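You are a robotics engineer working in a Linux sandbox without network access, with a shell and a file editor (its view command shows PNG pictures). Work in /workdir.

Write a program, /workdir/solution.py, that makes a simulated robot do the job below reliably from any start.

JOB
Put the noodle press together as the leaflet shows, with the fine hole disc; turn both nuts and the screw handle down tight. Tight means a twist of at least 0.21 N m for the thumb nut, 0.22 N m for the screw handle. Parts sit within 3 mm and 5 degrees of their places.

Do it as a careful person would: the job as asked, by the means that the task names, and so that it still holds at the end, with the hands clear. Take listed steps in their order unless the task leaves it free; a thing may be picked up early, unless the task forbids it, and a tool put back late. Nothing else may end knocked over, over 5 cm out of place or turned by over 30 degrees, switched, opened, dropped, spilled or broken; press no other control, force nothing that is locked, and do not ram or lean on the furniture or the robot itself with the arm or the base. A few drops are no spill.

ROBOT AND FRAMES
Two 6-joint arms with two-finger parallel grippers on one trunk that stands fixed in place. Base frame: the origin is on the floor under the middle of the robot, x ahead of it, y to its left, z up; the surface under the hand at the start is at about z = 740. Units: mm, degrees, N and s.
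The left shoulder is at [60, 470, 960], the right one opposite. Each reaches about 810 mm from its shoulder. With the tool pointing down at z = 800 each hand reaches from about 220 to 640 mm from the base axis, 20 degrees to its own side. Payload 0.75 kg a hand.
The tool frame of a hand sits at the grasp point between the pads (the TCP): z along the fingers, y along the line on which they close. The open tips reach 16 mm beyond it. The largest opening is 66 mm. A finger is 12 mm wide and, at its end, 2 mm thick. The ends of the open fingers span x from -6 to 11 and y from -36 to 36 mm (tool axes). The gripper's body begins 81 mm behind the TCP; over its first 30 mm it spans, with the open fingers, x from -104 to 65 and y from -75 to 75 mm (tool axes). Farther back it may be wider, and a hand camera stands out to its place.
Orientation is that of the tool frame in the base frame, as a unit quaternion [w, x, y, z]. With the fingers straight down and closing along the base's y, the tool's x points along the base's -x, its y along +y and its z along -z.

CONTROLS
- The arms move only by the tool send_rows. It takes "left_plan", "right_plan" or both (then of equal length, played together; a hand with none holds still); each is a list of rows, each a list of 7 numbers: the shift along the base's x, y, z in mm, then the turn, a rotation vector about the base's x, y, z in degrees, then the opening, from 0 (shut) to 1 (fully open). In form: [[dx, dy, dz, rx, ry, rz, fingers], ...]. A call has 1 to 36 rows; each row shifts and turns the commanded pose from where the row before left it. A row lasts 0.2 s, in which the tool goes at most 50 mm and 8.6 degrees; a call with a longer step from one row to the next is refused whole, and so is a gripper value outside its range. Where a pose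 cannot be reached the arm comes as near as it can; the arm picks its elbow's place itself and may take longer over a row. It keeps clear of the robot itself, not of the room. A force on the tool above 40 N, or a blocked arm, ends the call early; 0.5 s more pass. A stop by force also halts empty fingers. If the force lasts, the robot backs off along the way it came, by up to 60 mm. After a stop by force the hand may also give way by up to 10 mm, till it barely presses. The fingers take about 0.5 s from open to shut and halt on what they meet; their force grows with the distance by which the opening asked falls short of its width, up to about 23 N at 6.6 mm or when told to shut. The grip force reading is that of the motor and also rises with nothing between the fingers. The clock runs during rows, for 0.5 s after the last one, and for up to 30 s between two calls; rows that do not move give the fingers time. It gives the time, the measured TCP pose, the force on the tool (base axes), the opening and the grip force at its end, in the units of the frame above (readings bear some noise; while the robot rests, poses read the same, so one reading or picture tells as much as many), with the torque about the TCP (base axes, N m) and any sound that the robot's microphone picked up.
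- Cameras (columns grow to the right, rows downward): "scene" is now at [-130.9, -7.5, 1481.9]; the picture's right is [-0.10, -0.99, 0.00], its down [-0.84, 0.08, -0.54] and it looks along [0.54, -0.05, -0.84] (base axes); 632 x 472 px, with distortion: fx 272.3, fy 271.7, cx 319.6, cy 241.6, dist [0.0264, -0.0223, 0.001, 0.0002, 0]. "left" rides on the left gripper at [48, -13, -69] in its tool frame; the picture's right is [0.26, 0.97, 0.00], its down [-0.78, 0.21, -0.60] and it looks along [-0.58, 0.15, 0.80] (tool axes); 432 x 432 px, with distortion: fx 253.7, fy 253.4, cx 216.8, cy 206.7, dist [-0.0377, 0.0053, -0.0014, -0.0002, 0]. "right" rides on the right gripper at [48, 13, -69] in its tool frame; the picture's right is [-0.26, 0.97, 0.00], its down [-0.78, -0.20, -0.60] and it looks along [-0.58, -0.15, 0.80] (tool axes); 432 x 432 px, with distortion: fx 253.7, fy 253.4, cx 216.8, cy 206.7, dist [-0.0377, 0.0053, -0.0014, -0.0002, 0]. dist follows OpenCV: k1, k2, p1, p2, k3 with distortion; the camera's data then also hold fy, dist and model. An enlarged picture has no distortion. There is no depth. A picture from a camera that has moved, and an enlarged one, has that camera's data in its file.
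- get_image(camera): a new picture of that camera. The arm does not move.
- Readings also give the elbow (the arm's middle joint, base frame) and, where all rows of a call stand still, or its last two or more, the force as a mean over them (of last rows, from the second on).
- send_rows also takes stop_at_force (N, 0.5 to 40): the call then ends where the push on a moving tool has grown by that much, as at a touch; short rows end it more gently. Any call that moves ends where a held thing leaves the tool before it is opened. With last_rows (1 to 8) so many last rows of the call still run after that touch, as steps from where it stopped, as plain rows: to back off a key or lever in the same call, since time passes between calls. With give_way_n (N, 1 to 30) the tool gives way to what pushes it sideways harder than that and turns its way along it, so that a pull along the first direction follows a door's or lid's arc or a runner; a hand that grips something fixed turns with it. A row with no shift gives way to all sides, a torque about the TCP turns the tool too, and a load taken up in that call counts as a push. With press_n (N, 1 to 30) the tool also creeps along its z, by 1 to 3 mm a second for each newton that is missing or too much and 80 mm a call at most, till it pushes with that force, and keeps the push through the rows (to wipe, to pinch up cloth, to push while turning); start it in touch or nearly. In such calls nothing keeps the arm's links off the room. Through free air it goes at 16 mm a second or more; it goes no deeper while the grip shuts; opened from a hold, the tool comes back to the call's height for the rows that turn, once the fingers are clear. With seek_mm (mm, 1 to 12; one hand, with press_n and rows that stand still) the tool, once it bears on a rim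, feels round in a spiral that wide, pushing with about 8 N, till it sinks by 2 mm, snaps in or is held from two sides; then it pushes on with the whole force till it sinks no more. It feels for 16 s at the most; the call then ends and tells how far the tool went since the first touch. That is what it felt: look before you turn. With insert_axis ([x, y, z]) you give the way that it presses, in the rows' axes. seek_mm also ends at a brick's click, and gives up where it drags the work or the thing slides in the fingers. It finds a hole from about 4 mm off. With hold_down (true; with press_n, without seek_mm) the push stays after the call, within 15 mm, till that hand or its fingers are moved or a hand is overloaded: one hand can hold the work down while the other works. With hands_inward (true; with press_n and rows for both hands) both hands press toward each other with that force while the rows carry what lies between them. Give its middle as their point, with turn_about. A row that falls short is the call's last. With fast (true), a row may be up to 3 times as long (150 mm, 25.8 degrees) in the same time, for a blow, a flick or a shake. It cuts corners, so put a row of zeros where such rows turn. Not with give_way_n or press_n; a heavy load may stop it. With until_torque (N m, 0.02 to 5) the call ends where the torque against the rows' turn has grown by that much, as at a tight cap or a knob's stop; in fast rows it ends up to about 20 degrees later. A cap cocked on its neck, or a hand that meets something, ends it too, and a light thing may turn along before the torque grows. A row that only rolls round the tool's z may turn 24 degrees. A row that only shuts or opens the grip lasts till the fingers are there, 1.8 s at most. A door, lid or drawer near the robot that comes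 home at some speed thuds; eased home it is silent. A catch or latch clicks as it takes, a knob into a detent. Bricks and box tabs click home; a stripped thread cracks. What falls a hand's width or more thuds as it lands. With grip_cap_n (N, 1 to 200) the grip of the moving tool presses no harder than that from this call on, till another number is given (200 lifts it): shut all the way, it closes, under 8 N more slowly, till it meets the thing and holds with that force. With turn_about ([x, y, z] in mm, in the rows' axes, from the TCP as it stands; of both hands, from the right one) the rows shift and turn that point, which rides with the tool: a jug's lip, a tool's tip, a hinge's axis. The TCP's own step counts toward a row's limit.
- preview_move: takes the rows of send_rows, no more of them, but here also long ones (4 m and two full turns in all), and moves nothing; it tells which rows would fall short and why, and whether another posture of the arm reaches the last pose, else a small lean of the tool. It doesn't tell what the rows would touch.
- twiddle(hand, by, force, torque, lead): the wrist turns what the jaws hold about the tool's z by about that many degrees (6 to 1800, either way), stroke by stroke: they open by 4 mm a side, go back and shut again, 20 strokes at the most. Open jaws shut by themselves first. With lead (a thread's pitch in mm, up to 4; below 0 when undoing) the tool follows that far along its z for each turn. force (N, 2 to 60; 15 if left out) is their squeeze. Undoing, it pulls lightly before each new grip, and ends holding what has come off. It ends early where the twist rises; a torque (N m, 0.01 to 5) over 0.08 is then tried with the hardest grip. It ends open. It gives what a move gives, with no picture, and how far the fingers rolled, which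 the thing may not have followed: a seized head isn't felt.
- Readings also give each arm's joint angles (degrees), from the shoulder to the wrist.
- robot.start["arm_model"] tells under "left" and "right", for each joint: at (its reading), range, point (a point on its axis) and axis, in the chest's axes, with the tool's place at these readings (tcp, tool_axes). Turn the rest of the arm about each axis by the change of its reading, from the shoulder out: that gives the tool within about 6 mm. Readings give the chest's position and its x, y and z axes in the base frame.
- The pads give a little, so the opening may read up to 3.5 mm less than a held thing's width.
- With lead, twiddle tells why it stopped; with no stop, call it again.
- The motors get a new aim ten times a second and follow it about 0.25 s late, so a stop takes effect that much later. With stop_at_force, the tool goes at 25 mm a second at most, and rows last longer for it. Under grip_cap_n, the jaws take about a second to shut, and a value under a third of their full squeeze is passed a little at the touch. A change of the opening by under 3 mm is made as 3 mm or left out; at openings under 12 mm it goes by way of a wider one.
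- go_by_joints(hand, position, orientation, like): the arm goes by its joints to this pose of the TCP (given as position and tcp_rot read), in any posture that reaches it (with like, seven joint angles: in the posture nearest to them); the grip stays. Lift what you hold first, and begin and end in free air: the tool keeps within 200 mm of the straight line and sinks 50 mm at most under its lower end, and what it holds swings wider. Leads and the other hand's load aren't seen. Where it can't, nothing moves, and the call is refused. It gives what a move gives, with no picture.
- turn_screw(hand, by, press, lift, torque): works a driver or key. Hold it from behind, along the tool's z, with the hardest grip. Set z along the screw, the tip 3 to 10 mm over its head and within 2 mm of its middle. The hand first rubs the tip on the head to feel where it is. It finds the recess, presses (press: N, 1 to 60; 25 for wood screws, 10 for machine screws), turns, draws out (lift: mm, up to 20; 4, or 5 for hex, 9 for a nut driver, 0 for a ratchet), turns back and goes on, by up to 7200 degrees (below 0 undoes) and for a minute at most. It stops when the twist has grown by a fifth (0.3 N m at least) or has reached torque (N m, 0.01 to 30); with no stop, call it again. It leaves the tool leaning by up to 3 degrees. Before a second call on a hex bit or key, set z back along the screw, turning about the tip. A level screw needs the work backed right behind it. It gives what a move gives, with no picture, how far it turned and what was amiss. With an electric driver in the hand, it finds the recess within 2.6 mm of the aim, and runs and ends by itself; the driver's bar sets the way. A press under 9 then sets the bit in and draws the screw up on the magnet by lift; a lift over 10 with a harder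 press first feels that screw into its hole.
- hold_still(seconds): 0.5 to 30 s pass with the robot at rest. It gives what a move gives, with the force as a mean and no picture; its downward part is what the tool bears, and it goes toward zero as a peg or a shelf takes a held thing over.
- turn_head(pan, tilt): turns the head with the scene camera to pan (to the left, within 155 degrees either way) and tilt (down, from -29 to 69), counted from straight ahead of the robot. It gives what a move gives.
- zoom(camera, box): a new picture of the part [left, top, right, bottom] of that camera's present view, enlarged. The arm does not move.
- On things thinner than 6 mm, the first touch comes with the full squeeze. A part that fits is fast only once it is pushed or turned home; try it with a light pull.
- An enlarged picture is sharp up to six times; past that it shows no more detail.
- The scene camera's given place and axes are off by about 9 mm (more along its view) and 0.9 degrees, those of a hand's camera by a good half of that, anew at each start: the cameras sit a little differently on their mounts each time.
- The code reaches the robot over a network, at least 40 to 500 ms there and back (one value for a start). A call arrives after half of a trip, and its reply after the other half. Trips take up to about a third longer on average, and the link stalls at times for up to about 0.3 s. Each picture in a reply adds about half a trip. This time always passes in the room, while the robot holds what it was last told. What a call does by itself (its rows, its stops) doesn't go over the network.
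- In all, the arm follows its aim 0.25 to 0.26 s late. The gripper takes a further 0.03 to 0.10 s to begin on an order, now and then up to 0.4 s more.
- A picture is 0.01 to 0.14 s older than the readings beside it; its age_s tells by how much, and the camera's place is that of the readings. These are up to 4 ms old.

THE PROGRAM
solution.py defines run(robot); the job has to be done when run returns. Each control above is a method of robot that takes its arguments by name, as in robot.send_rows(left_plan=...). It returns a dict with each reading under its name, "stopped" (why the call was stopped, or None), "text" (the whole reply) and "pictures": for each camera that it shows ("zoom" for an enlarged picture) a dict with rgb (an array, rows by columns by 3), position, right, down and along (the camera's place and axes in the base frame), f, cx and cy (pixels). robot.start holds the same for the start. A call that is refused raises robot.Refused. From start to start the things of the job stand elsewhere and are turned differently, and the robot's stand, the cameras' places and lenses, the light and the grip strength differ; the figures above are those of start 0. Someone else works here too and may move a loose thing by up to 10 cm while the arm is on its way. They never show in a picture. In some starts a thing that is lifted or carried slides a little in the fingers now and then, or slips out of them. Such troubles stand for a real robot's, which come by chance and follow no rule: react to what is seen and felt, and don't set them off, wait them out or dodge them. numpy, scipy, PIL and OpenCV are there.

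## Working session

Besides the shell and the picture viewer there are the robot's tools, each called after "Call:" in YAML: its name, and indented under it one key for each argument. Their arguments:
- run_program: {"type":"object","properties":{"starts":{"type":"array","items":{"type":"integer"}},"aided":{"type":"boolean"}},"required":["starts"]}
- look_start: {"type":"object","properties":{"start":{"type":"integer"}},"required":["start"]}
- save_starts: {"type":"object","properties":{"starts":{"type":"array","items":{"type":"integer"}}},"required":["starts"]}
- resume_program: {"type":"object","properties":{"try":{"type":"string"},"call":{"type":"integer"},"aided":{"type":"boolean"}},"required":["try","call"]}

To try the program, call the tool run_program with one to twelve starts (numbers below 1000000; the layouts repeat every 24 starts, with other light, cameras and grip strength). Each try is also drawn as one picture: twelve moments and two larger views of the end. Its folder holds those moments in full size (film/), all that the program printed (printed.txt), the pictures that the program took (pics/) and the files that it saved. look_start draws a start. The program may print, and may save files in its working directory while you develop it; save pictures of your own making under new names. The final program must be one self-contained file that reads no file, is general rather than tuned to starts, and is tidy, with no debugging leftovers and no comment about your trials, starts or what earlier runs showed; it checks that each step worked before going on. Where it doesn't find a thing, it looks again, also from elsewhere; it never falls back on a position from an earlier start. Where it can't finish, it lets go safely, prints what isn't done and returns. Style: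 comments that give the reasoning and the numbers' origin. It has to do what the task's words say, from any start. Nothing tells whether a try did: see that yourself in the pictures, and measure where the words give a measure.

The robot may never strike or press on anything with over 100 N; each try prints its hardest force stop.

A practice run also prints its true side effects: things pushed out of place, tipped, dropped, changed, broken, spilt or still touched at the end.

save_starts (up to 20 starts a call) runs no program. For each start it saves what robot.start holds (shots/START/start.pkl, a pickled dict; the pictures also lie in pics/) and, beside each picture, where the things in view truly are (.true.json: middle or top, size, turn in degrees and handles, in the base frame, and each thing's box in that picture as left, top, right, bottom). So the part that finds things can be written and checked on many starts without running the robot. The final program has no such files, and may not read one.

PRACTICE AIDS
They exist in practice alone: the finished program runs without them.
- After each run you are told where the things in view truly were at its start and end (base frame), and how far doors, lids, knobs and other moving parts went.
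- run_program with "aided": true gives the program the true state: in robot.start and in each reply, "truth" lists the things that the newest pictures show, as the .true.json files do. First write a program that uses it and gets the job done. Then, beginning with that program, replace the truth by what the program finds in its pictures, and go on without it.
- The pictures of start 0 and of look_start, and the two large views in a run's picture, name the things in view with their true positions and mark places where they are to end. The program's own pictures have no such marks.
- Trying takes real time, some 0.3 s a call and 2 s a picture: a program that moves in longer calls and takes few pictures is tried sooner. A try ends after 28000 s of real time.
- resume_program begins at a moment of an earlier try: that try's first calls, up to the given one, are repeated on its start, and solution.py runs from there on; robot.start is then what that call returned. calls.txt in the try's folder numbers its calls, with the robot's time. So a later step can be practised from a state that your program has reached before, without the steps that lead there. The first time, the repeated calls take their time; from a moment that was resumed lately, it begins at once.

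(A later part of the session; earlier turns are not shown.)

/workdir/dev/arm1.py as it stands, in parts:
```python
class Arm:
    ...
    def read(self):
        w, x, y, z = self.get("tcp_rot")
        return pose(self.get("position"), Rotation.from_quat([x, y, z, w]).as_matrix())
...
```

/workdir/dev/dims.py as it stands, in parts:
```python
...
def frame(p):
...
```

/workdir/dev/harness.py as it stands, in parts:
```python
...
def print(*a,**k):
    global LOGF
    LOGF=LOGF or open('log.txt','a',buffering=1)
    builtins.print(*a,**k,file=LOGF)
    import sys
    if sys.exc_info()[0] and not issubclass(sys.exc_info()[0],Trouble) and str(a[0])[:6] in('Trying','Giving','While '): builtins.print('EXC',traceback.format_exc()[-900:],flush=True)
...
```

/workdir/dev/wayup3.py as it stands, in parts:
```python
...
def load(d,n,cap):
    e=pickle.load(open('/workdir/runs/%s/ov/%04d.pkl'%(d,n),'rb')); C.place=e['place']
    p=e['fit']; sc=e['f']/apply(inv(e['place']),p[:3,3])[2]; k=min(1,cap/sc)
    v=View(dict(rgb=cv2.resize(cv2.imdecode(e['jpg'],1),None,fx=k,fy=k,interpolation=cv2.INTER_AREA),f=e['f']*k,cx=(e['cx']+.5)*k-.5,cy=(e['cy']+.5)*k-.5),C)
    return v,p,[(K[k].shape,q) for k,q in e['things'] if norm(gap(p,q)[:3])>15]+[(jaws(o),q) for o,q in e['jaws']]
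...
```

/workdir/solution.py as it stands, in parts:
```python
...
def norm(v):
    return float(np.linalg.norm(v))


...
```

```bash
cd /workdir; cmp solution.py /tmp/solution_053.py && cmp solution.py runs/053_start249/solution.py && echo same
python3 - <<'E'
import numpy as np
# frame(x,y,yaw), dish, disc, barrel, piston, bar(x,y,yaw), nut, nut, screw
R={22:[(377,-135,-126),(376,-135),(378,-135),(377,-136),(377,-137),(377,-136,55),(333,-196),(421,-74),(377,-136)],
23:[(376,-141,-146),(376,-140),(377,-141),(377,-141),(378,-141),(377,-142,34),(314,-182),(439,-99),(377,-142)],
39:[(451,-239,-147),(452,-240),(450,-239),(451,-240),(452,-241),(451,-240,-147),(388,-281),(514,-198),(451,-240)],
41:[(441,221,158),(442,220),(442,221),(442,220),(442,219),(440,221,158),(372,249),(511,193),(440,221)],
42:[(371,-133,-126),(372,-133),(371,-132),(372,-134),(372,-134),(371,-133,54),(415,-72),(327,-194),(371,-133)],
43:[(361,-120,-158),(362,-120),(361,-120),(361,-121),(362,-121),(361,-121,-158),(431,-93),(292,-148),(361,-121)],
44:[(406,-173,58),(406,-173),(406,-173),(406,-173),(406,-174),(406,-173,58),(446,-109),(366,-236),(406,-173)],
45:[(430,174,-1),(429,173),(430,174),(430,174),(431,175),(429,173,-1),(505,172),(355,175),(429,173)],
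243:[(449,227,89),(449,226),(449,226),(448,226),(447,225),(448,227,89),(450,302),(447,152),(448,227)],
249:[(479,235,-80),(480,235),(479,236),(480,235),(480,234),(478,236,-80),(493,162),(466,309),(478,236)]}
for s,r in R.items():
    c=np.array(r[0][:2]); u=75*np.array([np.cos(np.radians(r[0][2])),np.sin(np.radians(r[0][2]))])
    d=[np.linalg.norm(np.array(p[:2])-c) for p in r[1:6]+r[8:]]+[min(np.linalg.norm(np.array(p)-c-k*u) for k in(1,-1)) for p in r[6:8]]
    print(s,'dish disc barrel piston bar screw nuts',np.round(d,1),'bar turn',(r[5][2]-r[0][2]+90)%180-90)
import cv2,glob
t=[]
for s in R:
    f=sorted(glob.glob('/workdir/runs/053_start%d/film/*.png'%s))[-1]; im=cv2.imread(f)
    im=cv2.resize(im[60:360,100:560],(460,300)); cv2.putText(im,str(s),(4,22),0,.8,(0,0,255),2); t.append(im)
t+= [t[0]*0]*2
cv2.imwrite('/tmp/a.png',np.vstack([np.hstack(t[i:i+3]) for i in range(0,12,3)]))
for s in (22,41,249):
    calls=[(int(l.split()[0]),float(l.split()[1]),l.split()[3]) for l in open('/workdir/runs/053_start%d/calls.txt'%s) if l[0].isdigit()]
    out='';last=0
    for n,tt,name in calls:
        out+='z' if name=='zoom' else ' %d(%.1f)'%(n,tt-last); last=tt
    print('==',s)
    for seg in out.split('z'*12): print('  ',len(seg.split()),seg[:40],'...',seg[-110:])
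E
```

```text
same
22 dish disc barrel piston bar screw nuts [1.  1.  1.  2.  1.  1.  0.3 0.3] bar turn 1
23 dish disc barrel piston bar screw nuts [1.  1.  1.  2.  1.4 1.4 1.  0.8] bar turn 0
39 dish disc barrel piston bar screw nuts [1.4 1.  1.  2.2 1.  1.  1.2 0.2] bar turn 0
41 dish disc barrel piston bar screw nuts [1.4 1.  1.4 2.2 1.  1.  0.5 0.5] bar turn 0
42 dish disc barrel piston bar screw nuts [1.  1.  1.4 1.4 0.  0.  0.3 0.3] bar turn 0
43 dish disc barrel piston bar screw nuts [1.  0.  1.  1.4 1.  1.  1.2 0.5] bar turn 0
44 dish disc barrel piston bar screw nuts [0.  0.  0.  1.  0.  0.  0.5 0.7] bar turn 0
45 dish disc barrel piston bar screw nuts [1.4 0.  0.  1.4 1.4 1.4 0.7 0.3] bar turn 0
243 dish disc barrel piston bar screw nuts [1.  1.  1.4 2.8 1.  1.  0.3 0.7] bar turn 0
249 dish disc barrel piston bar screw nuts [1.  1.  1.  1.4 1.4 1.4 1.3 0.1] bar turn 0
== 22
   2  1(3.3) 2(3.2) ...  1(3.3) 2(3.2)
   15 zzz 18(20.7) 19(1.6)z 21(1.6)z 23(1.6)z  ... 1.6)z 21(1.6)z 23(1.6)z 25(2.9)z 27(4.9)z 29(7.2) 30(2.4) 31(1.7)z 33(1.7)z 35(1.7)z 37(2.7)z 39(5.1)z 41(7.0)
   82 zzz 57(31.5) 58(3.9)z 60(1.9)z 62(3.3) 6 ... 0)z 159(2.5)z 161(2.3)z 163(2.3)z 165(1.9)z 167(1.6)z 169(1.5)z 171(1.6)z 173(1.8) 174(1.5) 175(2.2)z 177(7.3)
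   28 zzz 193(8.8) 194(4.1)z 196(1.9)z 198(3.4 ... 3)z 217(2.7)z 219(1.9)z 221(3.3)zz 224(1.7) 225(1.7) 226(1.5) 227(2.8) 228(4.8) 229(1.7)zz 232(5.3)zz 235(7.1)
   37 zzz 251(5.3)z 253(1.9)z 255(3.3) 256(3.0 ... 86(4.5) 287(4.4) 288(4.6) 289(4.4) 290(4.5)z 292(4.8)z 294(1.5) 295(1.6) 296(1.4) 297(2.2)zz 300(8.3) 301(2.6)
   44 zzz 317(2.6) 318(4.4)z 320(1.9)z 322(3.5 ... 358(5.3) 359(5.3) 360(5.2) 361(5.2)z 363(2.3) 364(1.4) 365(1.4) 366(1.6) 367(1.5) 368(2.2)zz 371(8.3) 372(1.2)
   23 zzz 388(3.0) 389(3.4)z 391(2.0)z 393(3.3 ... 4(1.9)z 406(3.3) 407(3.0)z 409(3.4) 410(3.0)z 412(2.4) 413(1.4) 414(4.4) 415(1.6) 416(1.6) 417(2.1)zz 420(3.9)
   23 zzz 436(2.6) 437(5.8)z 439(1.8)z 441(3.3 ... 449(2.1) 450(1.5)z 452(2.2) 453(2.2) 454(8.2) 455(1.6)z 457(2.6) 458(1.8) 459(1.6) 460(1.4) 461(1.8)z 463(5.1)
   28 zzz 479(2.2) 480(5.2)z 482(1.9)z 484(3.3 ... (3.6) 503(3.3)z 505(3.4)z 507(3.5)z 509(3.5)z 511(2.3) 512(1.6) 513(2.5) 514(1.6) 515(1.2) 516(2.0)zz 519(3.7)
   106 zzz 535(2.5) 536(8.2) 537(4.2)z 539(1.9) ... ) 650(1.5) 651(1.4) 652(1.5) 653(1.4) 654(1.5) 655(1.4) 656(1.4) 657(1.7) 658(1.4) 659(1.8)z 661(8.5) 662(1.2)
   71 zzz 678(2.8) 679(3.2)z 681(1.8)z 683(3.2 ... z 753(1.6) 754(1.5) 755(1.6) 756(1.4) 757(1.4) 758(1.4) 759(1.5) 760(1.4) 761(1.6) 762(1.4) 763(1.8)z 765(8.2)
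   13 zzz 781(2.1) 782(3.4)z 784(2.0)z 786(3.3 ... 81(2.1) 782(3.4)z 784(2.0)z 786(3.3) 787(3.0)z 789(2.2) 790(1.9) 791(1.6) 792(2.0)z 794(3.1) 795(1.5) 796(3.4)
   125 zzz 812(5.6) 813(3.5)z 815(2.0)z 817(3.3 ... ) 949(1.4) 950(8.2) 951(1.4) 952(1.4) 953(1.4) 954(1.5) 955(1.4) 956(1.3) 957(1.7) 958(1.4) 959(1.8)z 961(6.3)
   6 zzz 977(5.7) 978(1.4)zz 981(9.0) 982(2.9 ... zzz 977(5.7) 978(1.4)zz 981(9.0) 982(2.9)zz 985(8.3)
== 41
   2  1(2.0) 2(6.4) ...  1(2.0) 2(6.4)
   15 zzzzzzzz 23(19.6) 24(1.2)z 26(2.2)z 28(1 ... 1.2)z 26(2.2)z 28(1.4)z 30(2.0)z 32(4.5)z 34(6.5) 35(2.3) 36(1.4)z 38(1.5)z 40(1.3)z 42(3.4)z 44(4.9)z 46(7.8)
   25 zzzzzzzz 67(18.0) 68(3.2)z 70(1.7)z 72(3 ... 6(1.6)z 88(3.0) 89(2.8) 90(2.9)z 92(1.7) 93(1.4) 94(2.1) 95(2.6) 96(8.0) 97(0.8) 98(2.3)zz 101(7.5)zz 104(5.1)
   26 zzzzzzzz 125(4.8)z 127(1.6)z 129(3.0) 13 ... 48(2.8) 149(2.8) 150(2.9) 151(2.8)z 153(3.0) 154(2.9) 155(2.8)z 157(1.2) 158(1.5) 159(1.6) 160(1.8)zz 163(4.9)
   20 zzzzzzzz 184(3.4) 185(3.2)z 187(1.6)z 18 ... 1.5) 195(1.8)z 197(5.7)zz 200(2.2)z 202(3.2) 203(2.9)z 205(2.0) 206(1.4) 207(1.5) 208(1.4) 209(1.8)zz 212(3.6)
   34 zzzzzzzz 233(2.9) 234(3.0)z 236(1.8)z 23 ... 262(3.0) 263(2.9) 264(2.8) 265(2.8) 266(2.8)z 268(2.0) 269(1.3) 270(4.2) 271(1.4) 272(1.5) 273(1.8)zz 276(3.4)
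   20 zzzzzzzz 297(4.3) 298(3.7)z 300(1.6)z 30 ... 307(1.8) 308(1.3) 309(1.4) 310(1.8) 311(1.2)z 313(5.0)z 315(2.0) 316(1.4) 317(1.4) 318(2.1) 319(1.6)z 321(5.2)
   27 zzzzzzzz 342(2.1) 343(6.8)z 345(1.6)z 34 ... 62(1.6)z 364(3.2) 365(3.2) 366(3.2) 367(3.3)z 369(2.0) 370(1.2) 371(2.3) 372(1.4) 373(2.0) 374(1.9)zz 377(3.4)
   20 zzzzzzzz 398(6.6) 399(6.5)z 401(1.6)z 40 ... 408(1.2) 409(1.5) 410(2.0)z 412(8.4) 413(7.8) 414(6.2)z 416(2.0) 417(1.7) 418(1.4) 419(2.1) 420(1.6)z 422(5.2)
   86 zzzzzzzz 443(2.8) 444(3.2)z 446(1.6)z 44 ... ) 532(1.2) 533(1.3) 534(1.2) 535(1.2) 536(1.2) 537(1.2) 538(1.3) 539(1.4) 540(1.7) 541(1.6)z 543(8.2) 544(1.2)
   61 zzzzzzzz 565(3.2) 566(7.6)z 568(1.6)z 57 ... 8(3.7) 629(1.6) 630(3.7)z 632(3.4) 633(3.2) 634(1.1) 635(1.2) 636(8.6) 637(1.5) 638(1.6) 639(3.7)zzzz 644(7.1)
   12 zzzzzzzz 665(9.5) 666(7.3)z 668(3.2)z 67 ... zzzzzz 665(9.5) 666(7.3)z 668(3.2)z 670(2.2) 671(1.2) 672(1.8)z 674(2.2)z 676(1.7) 677(1.6) 678(2.0)z 680(7.6)
   29 zzzzzzzz 701(4.8) 702(1.2)zz 705(8.2) 70 ... 5(3.2) 726(2.8) 727(2.9)z 729(1.5) 730(1.4) 731(1.2) 732(2.7) 733(8.0) 734(1.4)zz 737(8.2) 738(4.9)zz 741(7.3)
   18 zzzzzzzz 762(6.5)z 764(1.4)z 766(3.3) 76 ... ) 769(3.0) 770(3.4) 771(1.1) 772(1.2) 773(6.5) 774(1.2) 775(1.4) 776(1.3) 777(1.4) 778(1.2) 779(1.6)z 781(4.5)
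   16 zzzzzzzz 802(3.8) 803(3.1)z 805(1.7)z 80 ... z 807(3.1) 808(2.8) 809(2.9) 810(2.8) 811(2.8) 812(2.8) 813(2.9) 814(2.8) 815(2.8)z 817(3.1) 818(2.7) 819(3.2)
   17 zzzzzzzz 840(4.0) 841(7.9) 842(0.8)z 844 ... 46(3.0)z 848(1.8) 849(1.2) 850(1.4) 851(1.9)z 853(8.1)z 855(2.0) 856(1.4) 857(1.4) 858(1.9) 859(1.6)z 861(5.4)
   136 zzzzzzzz 882(2.0) 883(6.2)z 885(1.7)z 88 ... 1030(1.2) 1031(3.6) 1032(1.2) 1033(1.2) 1034(1.3) 1035(1.2) 1036(1.2) 1037(1.5) 1038(1.6) 1039(1.6)z 1041(5.8)
   6 zzzzzzzz 1062(5.9) 1063(1.2)zz 1066(8.3) ... zzzzzzzz 1062(5.9) 1063(1.2)zz 1066(8.3) 1067(1.0)zz 1070(7.4)
== 249
   2  1(3.4) 2(3.4) ...  1(3.4) 2(3.4)
   15 zzzzzzzz 23(19.6) 24(1.5)z 26(1.5)z 28(1 ... 1.5)z 26(1.5)z 28(1.6)z 30(2.5)z 32(5.2)z 34(7.2) 35(2.3) 36(1.5)z 38(1.6)z 40(1.7)z 42(3.2)z 44(4.9)z 46(5.4)
   47 zzzzzzzz 67(31.6) 68(3.3)z 70(1.8)z 72(3 ... .0)z 120(2.6)z 122(2.0)z 124(1.9)z 126(1.4)z 128(1.4)z 130(1.4)z 132(1.8) 133(1.5) 134(2.1)z 136(8.7) 137(1.7)
   51 zzzzzzzz 158(19.9) 159(3.1)z 161(1.8)z 1 ... (1.9)z 217(3.3) 218(2.9) 219(3.2)z 221(1.7) 222(1.5) 223(1.3) 224(2.9) 225(5.7) 226(1.3)zz 229(5.1)zz 232(5.8)
   24 zzzzzzzz 253(5.4)z 255(1.8)z 257(3.2) 25 ... 2(3.1) 273(3.0)z 275(3.3) 276(2.9) 277(3.0)z 279(3.3) 280(2.9)z 282(1.5) 283(1.5) 284(1.3) 285(1.9)zz 288(3.9)
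   19 zzzzzzzz 309(2.7) 310(4.5)z 312(1.8)z 31 ... 1.3) 319(1.6) 320(2.3)z 322(6.4)zz 325(2.4)z 327(3.1)z 329(2.4) 330(1.5) 331(1.5) 332(1.3) 333(1.9)zz 336(5.0)
   23 zzzzzzzz 357(3.5) 358(6.1)z 360(2.0)z 36 ... 73(1.7)z 375(3.1) 376(2.9) 377(3.0) 378(2.9)z 380(2.2) 381(1.3) 382(4.3) 383(1.6) 384(1.4) 385(1.9)zz 388(3.8)
   18 zzzzzzzz 409(4.9) 410(3.7)z 412(1.7)z 41 ... 417(1.9) 418(1.3) 419(1.6) 420(2.1) 421(1.3)z 423(6.8)z 425(2.2) 426(1.7) 427(1.5) 428(1.3) 429(1.7)z 431(5.4)
   37 zzzzzzzz 452(2.4) 453(5.5)z 455(1.8)z 45 ... 85(3.1) 486(3.1)z 488(3.4) 489(3.1) 490(3.1)z 492(2.1) 493(1.4) 494(2.3) 495(1.5) 496(1.3) 497(2.0)zz 500(4.5)
   24 zzzzzzzz 521(5.5) 522(4.1)z 524(1.7)z 52 ... 536(1.9) 537(1.4) 538(1.5) 539(2.1)z 541(8.1) 542(1.8)z 544(2.1) 545(1.5) 546(1.5) 547(1.4) 548(1.7)z 550(5.0)
   82 zzzzzzzz 571(2.6) 572(4.3)z 574(1.7)z 57 ... 658(1.3) 659(3.7)z 661(3.5) 662(1.1) 663(1.4) 664(10.7) 665(1.4) 666(1.3) 667(1.5) 668(1.3) 669(1.8)z 671(7.7)
   23 zzzzzzzz 692(4.8) 693(3.6)z 695(1.7)z 69 ... 05(3.3)z 707(1.9) 708(1.3) 709(1.6) 710(1.9)z 712(4.6)z 714(2.0) 715(1.5) 716(1.5) 717(1.3) 718(1.8)z 720(4.7)
   89 zzzzzzzz 741(2.4) 742(4.9)z 744(1.7)z 74 ...  835(3.7)z 837(3.5) 838(3.3) 839(1.2) 840(1.3) 841(1.6) 842(1.4) 843(1.3) 844(1.7) 845(1.3) 846(1.7)z 848(5.5)
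   52 zzzzzzzz 869(2.3) 870(7.4)z 872(1.8)z 87 ... 23(1.1) 924(1.4) 925(2.5) 926(1.3) 927(1.6) 928(2.5)zzzz 933(3.2) 934(3.0) 935(1.7) 936(2.9) 937(2.1) 938(4.0)
   7 zzzzzzzz 959(4.3)zzzzz 965(3.6) 966(2.9) ... zzzzzzzz 959(4.3)zzzzz 965(3.6) 966(2.9) 967(1.7) 968(2.4) 969(4.0)
   7 zzzzzzzz 990(4.3)zzzzz 996(3.3) 997(2.9) ... zzzzzzzz 990(4.3)zzzzz 996(3.3) 997(2.9) 998(1.8) 999(2.5) 1000(3.9)
   7 zzzzzzzz 1021(4.3)zzzzz 1027(3.4) 1028(2 ... zzzzzzzz 1021(4.3)zzzzz 1027(3.4) 1028(2.9) 1029(1.7) 1030(2.4) 1031(3.5)
   10 zzzzzzzz 1052(4.3)zzzzz 1058(3.4) 1059(2 ... zzzzzzzz 1052(4.3)zzzzz 1058(3.4) 1059(2.9) 1060(2.9) 1061(2.9) 1062(1.7) 1063(3.0) 1064(2.3) 1065(3.5)
   88 zzzzzzzz 1086(4.4)zzzz 1091(6.8) 1092(3. ... 1175(1.2) 1176(1.3) 1177(4.5) 1178(1.3) 1179(1.4) 1180(1.3) 1181(1.3) 1182(1.6) 1183(1.3) 1184(1.7)z 1186(6.9)
   5 zzzzzzzz 1207(4.4) 1208(1.4)zz 1211(5.1) ... zzzzzzzz 1207(4.4) 1208(1.4)zz 1211(5.1)zz 1214(6.1)
```

View /tmp/a.png

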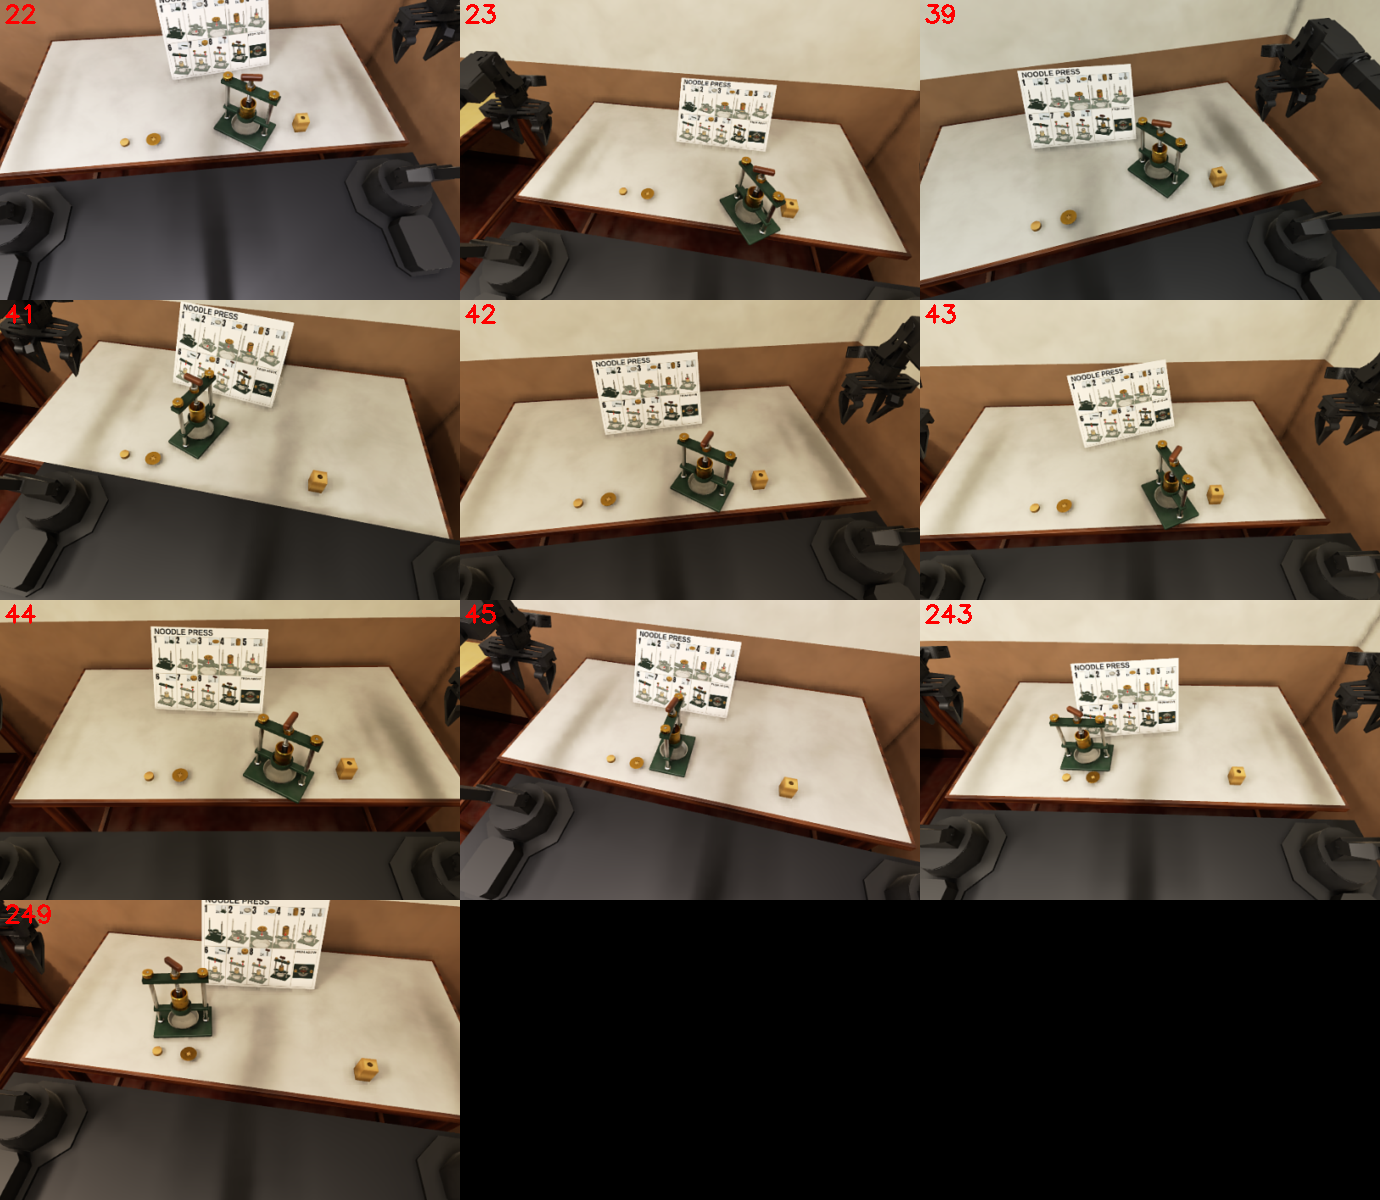

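```bash
cd /workdir && python3 - <<'E'
import cv2,numpy as np,glob,os,json
def hand(s):
    out=[]
    for f in sorted(glob.glob('runs/053_start%d/pics/*_zoom.json'%s),key=lambda f:int(os.path.basename(f).split('_')[0])):
        j=json.load(open(f))
        if j['position'][2]<1400: out.append((int(os.path.basename(f).split('_')[0]),f[:-5]+'.png',j['position']))
    return out
h=hand(249); print([(n,[round(v) for v in p]) for n,f,p in h if n>930])
sel=[x for x in h if x[0]>940]
sel=sel[:22]+sel[22:-8:3]
sel=sel[:36]
t=[]
for n,f,p in sel:
    im=cv2.resize(cv2.imread(f),(230,230),interpolation=cv2.INTER_AREA); cv2.putText(im,str(n),(3,16),0,.6,(0,0,255),2); t.append(im)
t+=[t[0]*0]*(-len(t)%6)
cv2.imwrite('/tmp/a.png',np.vstack([np.hstack(t[i:i+6]) for i in range(0,len(t),6)]))
E
```

```text
[(933, [420, -85, 850]), (938, [420, -86, 855]), (942, [403, 225, 1060]), (943, [403, 225, 1060]), (948, [490, 245, 1143]), (950, [435, 239, 1138]), (951, [435, 238, 1138]), (953, [432, 241, 1127]), (956, [432, 240, 1128]), (958, [433, 240, 1128]), (962, [433, 241, 1074]), (968, [464, 180, 1103]), (978, [428, 226, 1091]), (987, [432, 226, 1086]), (988, [432, 226, 1086]), (989, [432, 226, 1086]), (990, [432, 226, 1086]), (1018, [433, 222, 1115]), (1019, [433, 222, 1115]), (1020, [433, 222, 1115]), (1021, [433, 222, 1115]), (1022, [433, 222, 1115]), (1049, [431, 222, 1110]), (1050, [431, 222, 1110]), (1051, [431, 222, 1110]), (1052, [431, 221, 1110]), (1053, [431, 221, 1110]), (1081, [430, 227, 1111]), (1082, [430, 227, 1111]), (1083, [430, 227, 1111]), (1084, [430, 226, 1111]), (1085, [430, 226, 1111]), (1112, [431, 225, 1109]), (1113, [431, 225, 1109]), (1114, [432, 225, 1108]), (1115, [432, 224, 1108]), (1116, [432, 224, 1109]), (1146, [432, 224, 1112]), (1147, [433, 224, 1112]),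 (1148, [433, 224, 1112]), (1149, [433, 224, 1112]), (1160, [429, 224, 1087]), (1170, [431, 225, 1089]), (1180, [430, 224, 1090]), (1188, [427, 226, 1094]), (1196, [429, 223, 1086]), (1208, [430, 226, 1091]), (1218, [428, 225, 1088]), (1226, [429, 224, 1086]), (1234, [426, 226, 1089]), (1246, [492, 278, 1103]), (1271, [296, 258, 902]), (1272, [296, 258, 902]), (1274, [344, 294, 938]), (1275, [344, 294, 938])]
```

View /tmp/a.png

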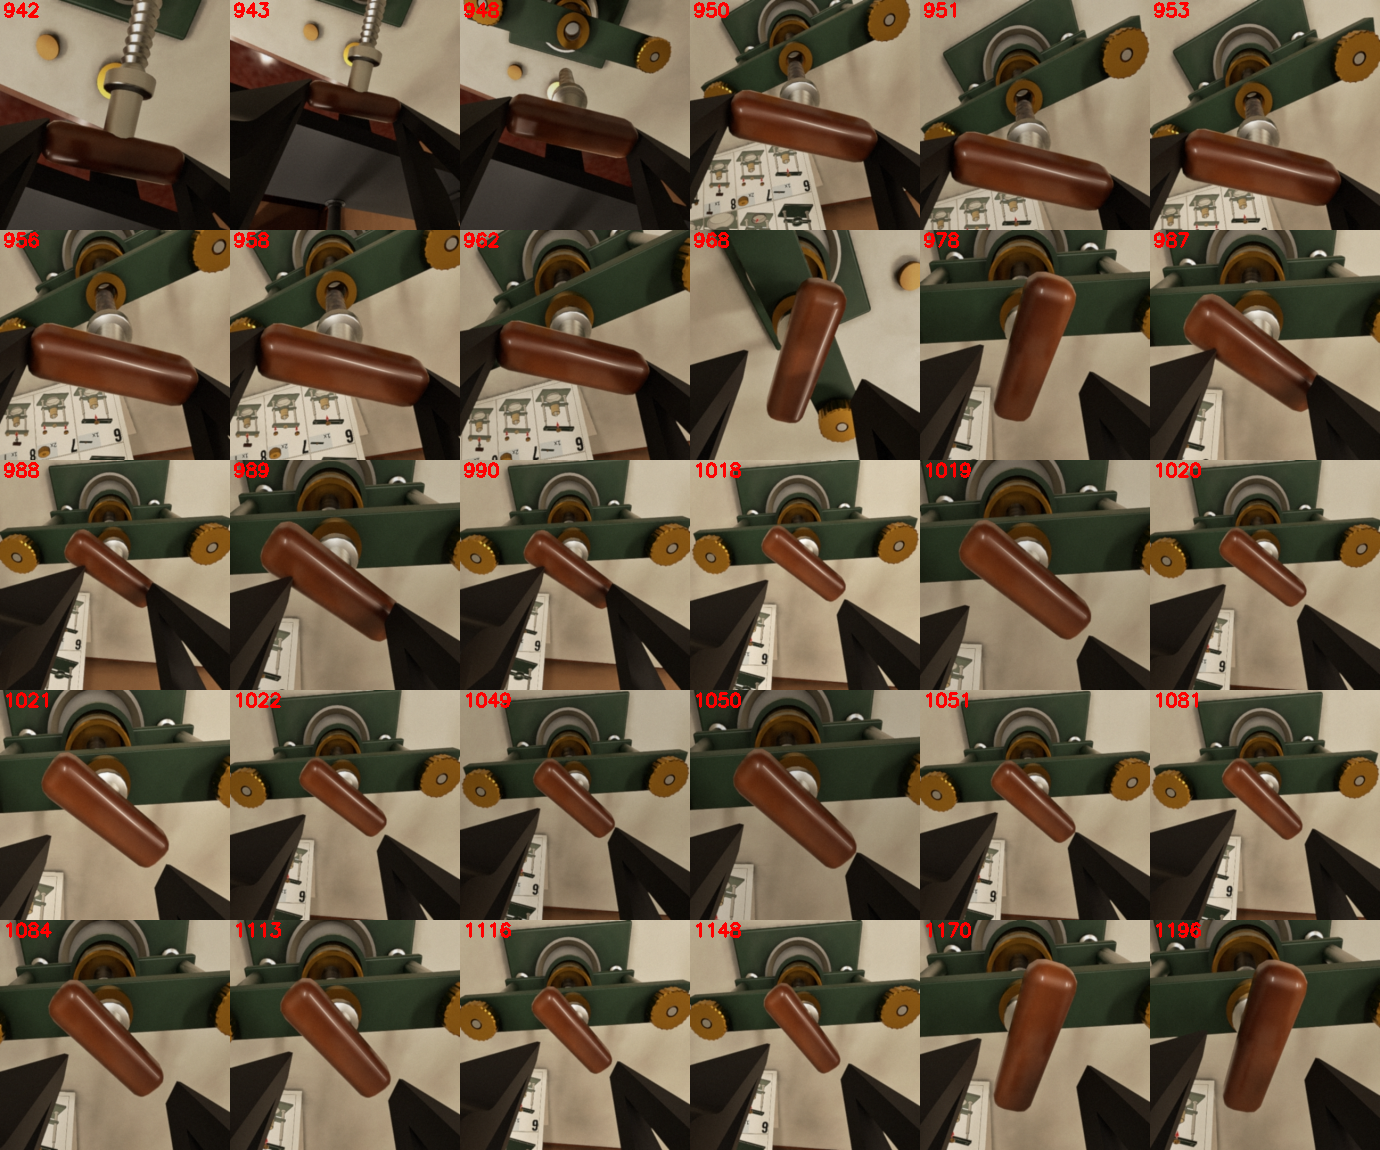

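```bash
cd /workdir && python3 - <<'E'
import json,glob,re,numpy as np
for d in sorted(glob.glob('runs/050_*')):
    R={r[0]:r for r in map(json.loads,open(d+'/readings.txt'))}; out=[]
    L=open(d+'/log.txt').read()
    ns=[int(n) for n in re.findall(r'\[(\d+) t=\d+\]   stroke screw',L)]
    for n in ns:
        # n = grip, n+1 = stroke, n+2 = open, n+3 = lift, n+4 = roll
        if all(k in R for k in range(n,n+5)) and R[n+2][3]==2: out.append('%.0f/%.0f'%(R[n+3][4][2]-R[n][4][2],R[n+4][4][2]-R[n][4][2]))
    print(d[5:],' '.join(out))
E
grep -h "stroke screw" runs/050_start178/log.txt | head -5; ls runs/050_start178 | head -30; sed -n '/^def workable/,/^def towed/p' solution.py; sed -n '/^def over_thread/,/^def tighten/p' src/88_thread.py | head -5
python3 - <<'E'
import cv2,numpy as np,glob,os,json
def hand(s):
    out=[]
    for f in sorted(glob.glob('/workdir/runs/053_start%d/pics/*_zoom.json'%s),key=lambda f:int(os.path.basename(f).split('_')[0])):
        j=json.load(open(f))
        out.append((int(os.path.basename(f).split('_')[0]),f[:-5]+'.png',j['position']))
    return out
def groups(s):
    g=[[]]
    for x in hand(s):
        if x[2][2]>1400:
            if g[-1]: g.append([])
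        else: g[-1].append(x)
    return g
t=[]
for s in (41,22):
    G=groups(s); print(s,[(g[0][0],g[-1][0],len(g)) for g in G if g])
G=groups(41); sel=[(41,x) for g in G if g and 660<g[0][0]<880 for x in g]
print([x[0] for s,x in sel])
sel=sel[:4]+sel[-14:]
G=groups(22); sel+=[(22,x) for g in G if g and 690<g[0][0]<860 for x in g[-9:]]
for s,(n,f,p) in sel[:36]:
    im=cv2.resize(cv2.imread(f),(230,230),interpolation=cv2.INTER_AREA); cv2.putText(im,'%d:%d'%(s,n),(3,16),0,.6,(0,0,255),2); t.append(im)
t+=[t[0]*0]*(-len(t)%6)
cv2.imwrite('/tmp/a.png',np.vstack([np.hstack(t[i:i+6]) for i in range(0,len(t),6)]))
E
```

```text
050_start168 25/28 25/24 27/30 23/26 29/31 24/24 23/26 27/30 26/27 21/25 28/31
050_start171 23/28 25/30 24/27 24/26 24/27 24/29 24/26 29/32 24/28 26/30 24/28
050_start172 23/32 24/28 23/26 24/26 23/28 24/26 23/26 25/27 23/28 23/27 22/27
050_start174 23/23 26/26 23/26 22/27 26/30 23/26 22/26 26/31 23/27 25/28 24/28
050_start175 20/21 23/23 24/24 19/27 27/27 23/22 24/24 23/22 25/27 25/25 23/23
050_start178 23/23 28/29 26/27 24/30 23/27 26/26 24/28 24/27 23/29 24/29 25/28
050_start194 23/24 24/27 23/22 24/28 23/26 20/23 25/33 25/24 25/27 25/28 24/26
050_start197 32/32 25/27 24/25 26/29 25/22 24/26 20/20 23/23 25/25 24/26 24/27 26/30
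050_start200 25/24 23/23 24/25 24/25 24/26 24/24 26/25 23/27 26/29 25/27 27/29
050_start203 23/25 22/22 26/25 24/26 20/29 24/27 26/27 22/25 29/21 25/22 21/18
[877 t=1693]   stroke screw [0.5 8.3 0.6] off [-0.3  0.3  1.   0.3 -0.4 -0. ] open 17.2 22.2
[885 t=1708]   stroke screw [0.1 8.4 0.2] off [ 0.  -0.  -0.5  0.1 -0.1 -0.2] open 17.2 21.5
[896 t=1731]   stroke screw [0.1 8.1 0.2] off [-0.   0.  -0.1 -0.  -0.2 -0. ] open 17.2 22.1
[904 t=1746]   stroke screw [0.2 7.5 0.3] off [ 0.2  0.4  1.2 -0.3  0.2 -0.1] open 17.2 21.6
[914 t=1767]   stroke screw [0.1 6.7 0.1] off [-0.1 -0.3 -2.  -0.3  0.2  0.1] open 17.2 22.4
calls.txt
ck_1010.pkl
ck_156.pkl
ck_220.pkl
ck_298.pkl
ck_350.pkl
ck_411.pkl
ck_437.pkl
ck_506.pkl
ck_649.pkl
ck_66.pkl
ck_789.pkl
ck_830.pkl
film
film.png
log.txt
ov
pics
printed.txt
readings.txt
solution.py
def workable(arm, frame, margin=0.0):
    """Whether this arm's wrist gets upright over both studs and over the screw, even margin mm farther out."""
    for point in ((0, 0, BOSS_TOP + 115), (-STUD, 0, STUD_TOP + 42), (STUD, 0, STUD_TOP + 42)):
        point = apply(frame, point)
        out = unit((point - arm.link.shoulder) * (1, 1, 0))
        q = arm.solve(pose(point + margin * out, rot((0, 0, bearing(out))) @ rot((0, 180, 0))))
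        if q is None or spare(q) < 3:
            return False
    return True


def towed(frame, post, step):
def over_thread(arm, thing):
    """The tool's pose for a stroke: upright over the thing, with the wrist wound back as far as it can be."""
    tool = thing.place @ THREADS[thing.kind].grip.hold
    tool = turned_about(tool, apply(tool, (0, 0, 10)), swing(tool[:3, 2], -UP))
    q = arm.link.inverse(tool)
41 [(27, 52, 10), (78, 120, 14), (144, 185, 14), (210, 238, 10), (263, 307, 11), (332, 354, 6), (379, 414, 10), (438, 461, 6), (485, 588, 17), (613, 693, 20), (717, 729, 5), (754, 792, 13), (816, 833, 3), (857, 870, 3), (897, 915, 6), (939, 1099, 25), (1123, 1128, 4)]
22 [(23, 49, 10), (71, 205, 40), (225, 268, 16), (287, 339, 15), (360, 415, 13), (435, 466, 11), (485, 510, 6), (529, 568, 14), (588, 715, 23), (735, 821, 18), (841, 851, 4), (872, 1021, 26), (1041, 1046, 4)]
[717, 719, 723, 725, 729, 754, 755, 758, 759, 764, 766, 771, 776, 780, 787, 788, 791, 792, 816, 818, 833, 857, 859, 870]
```

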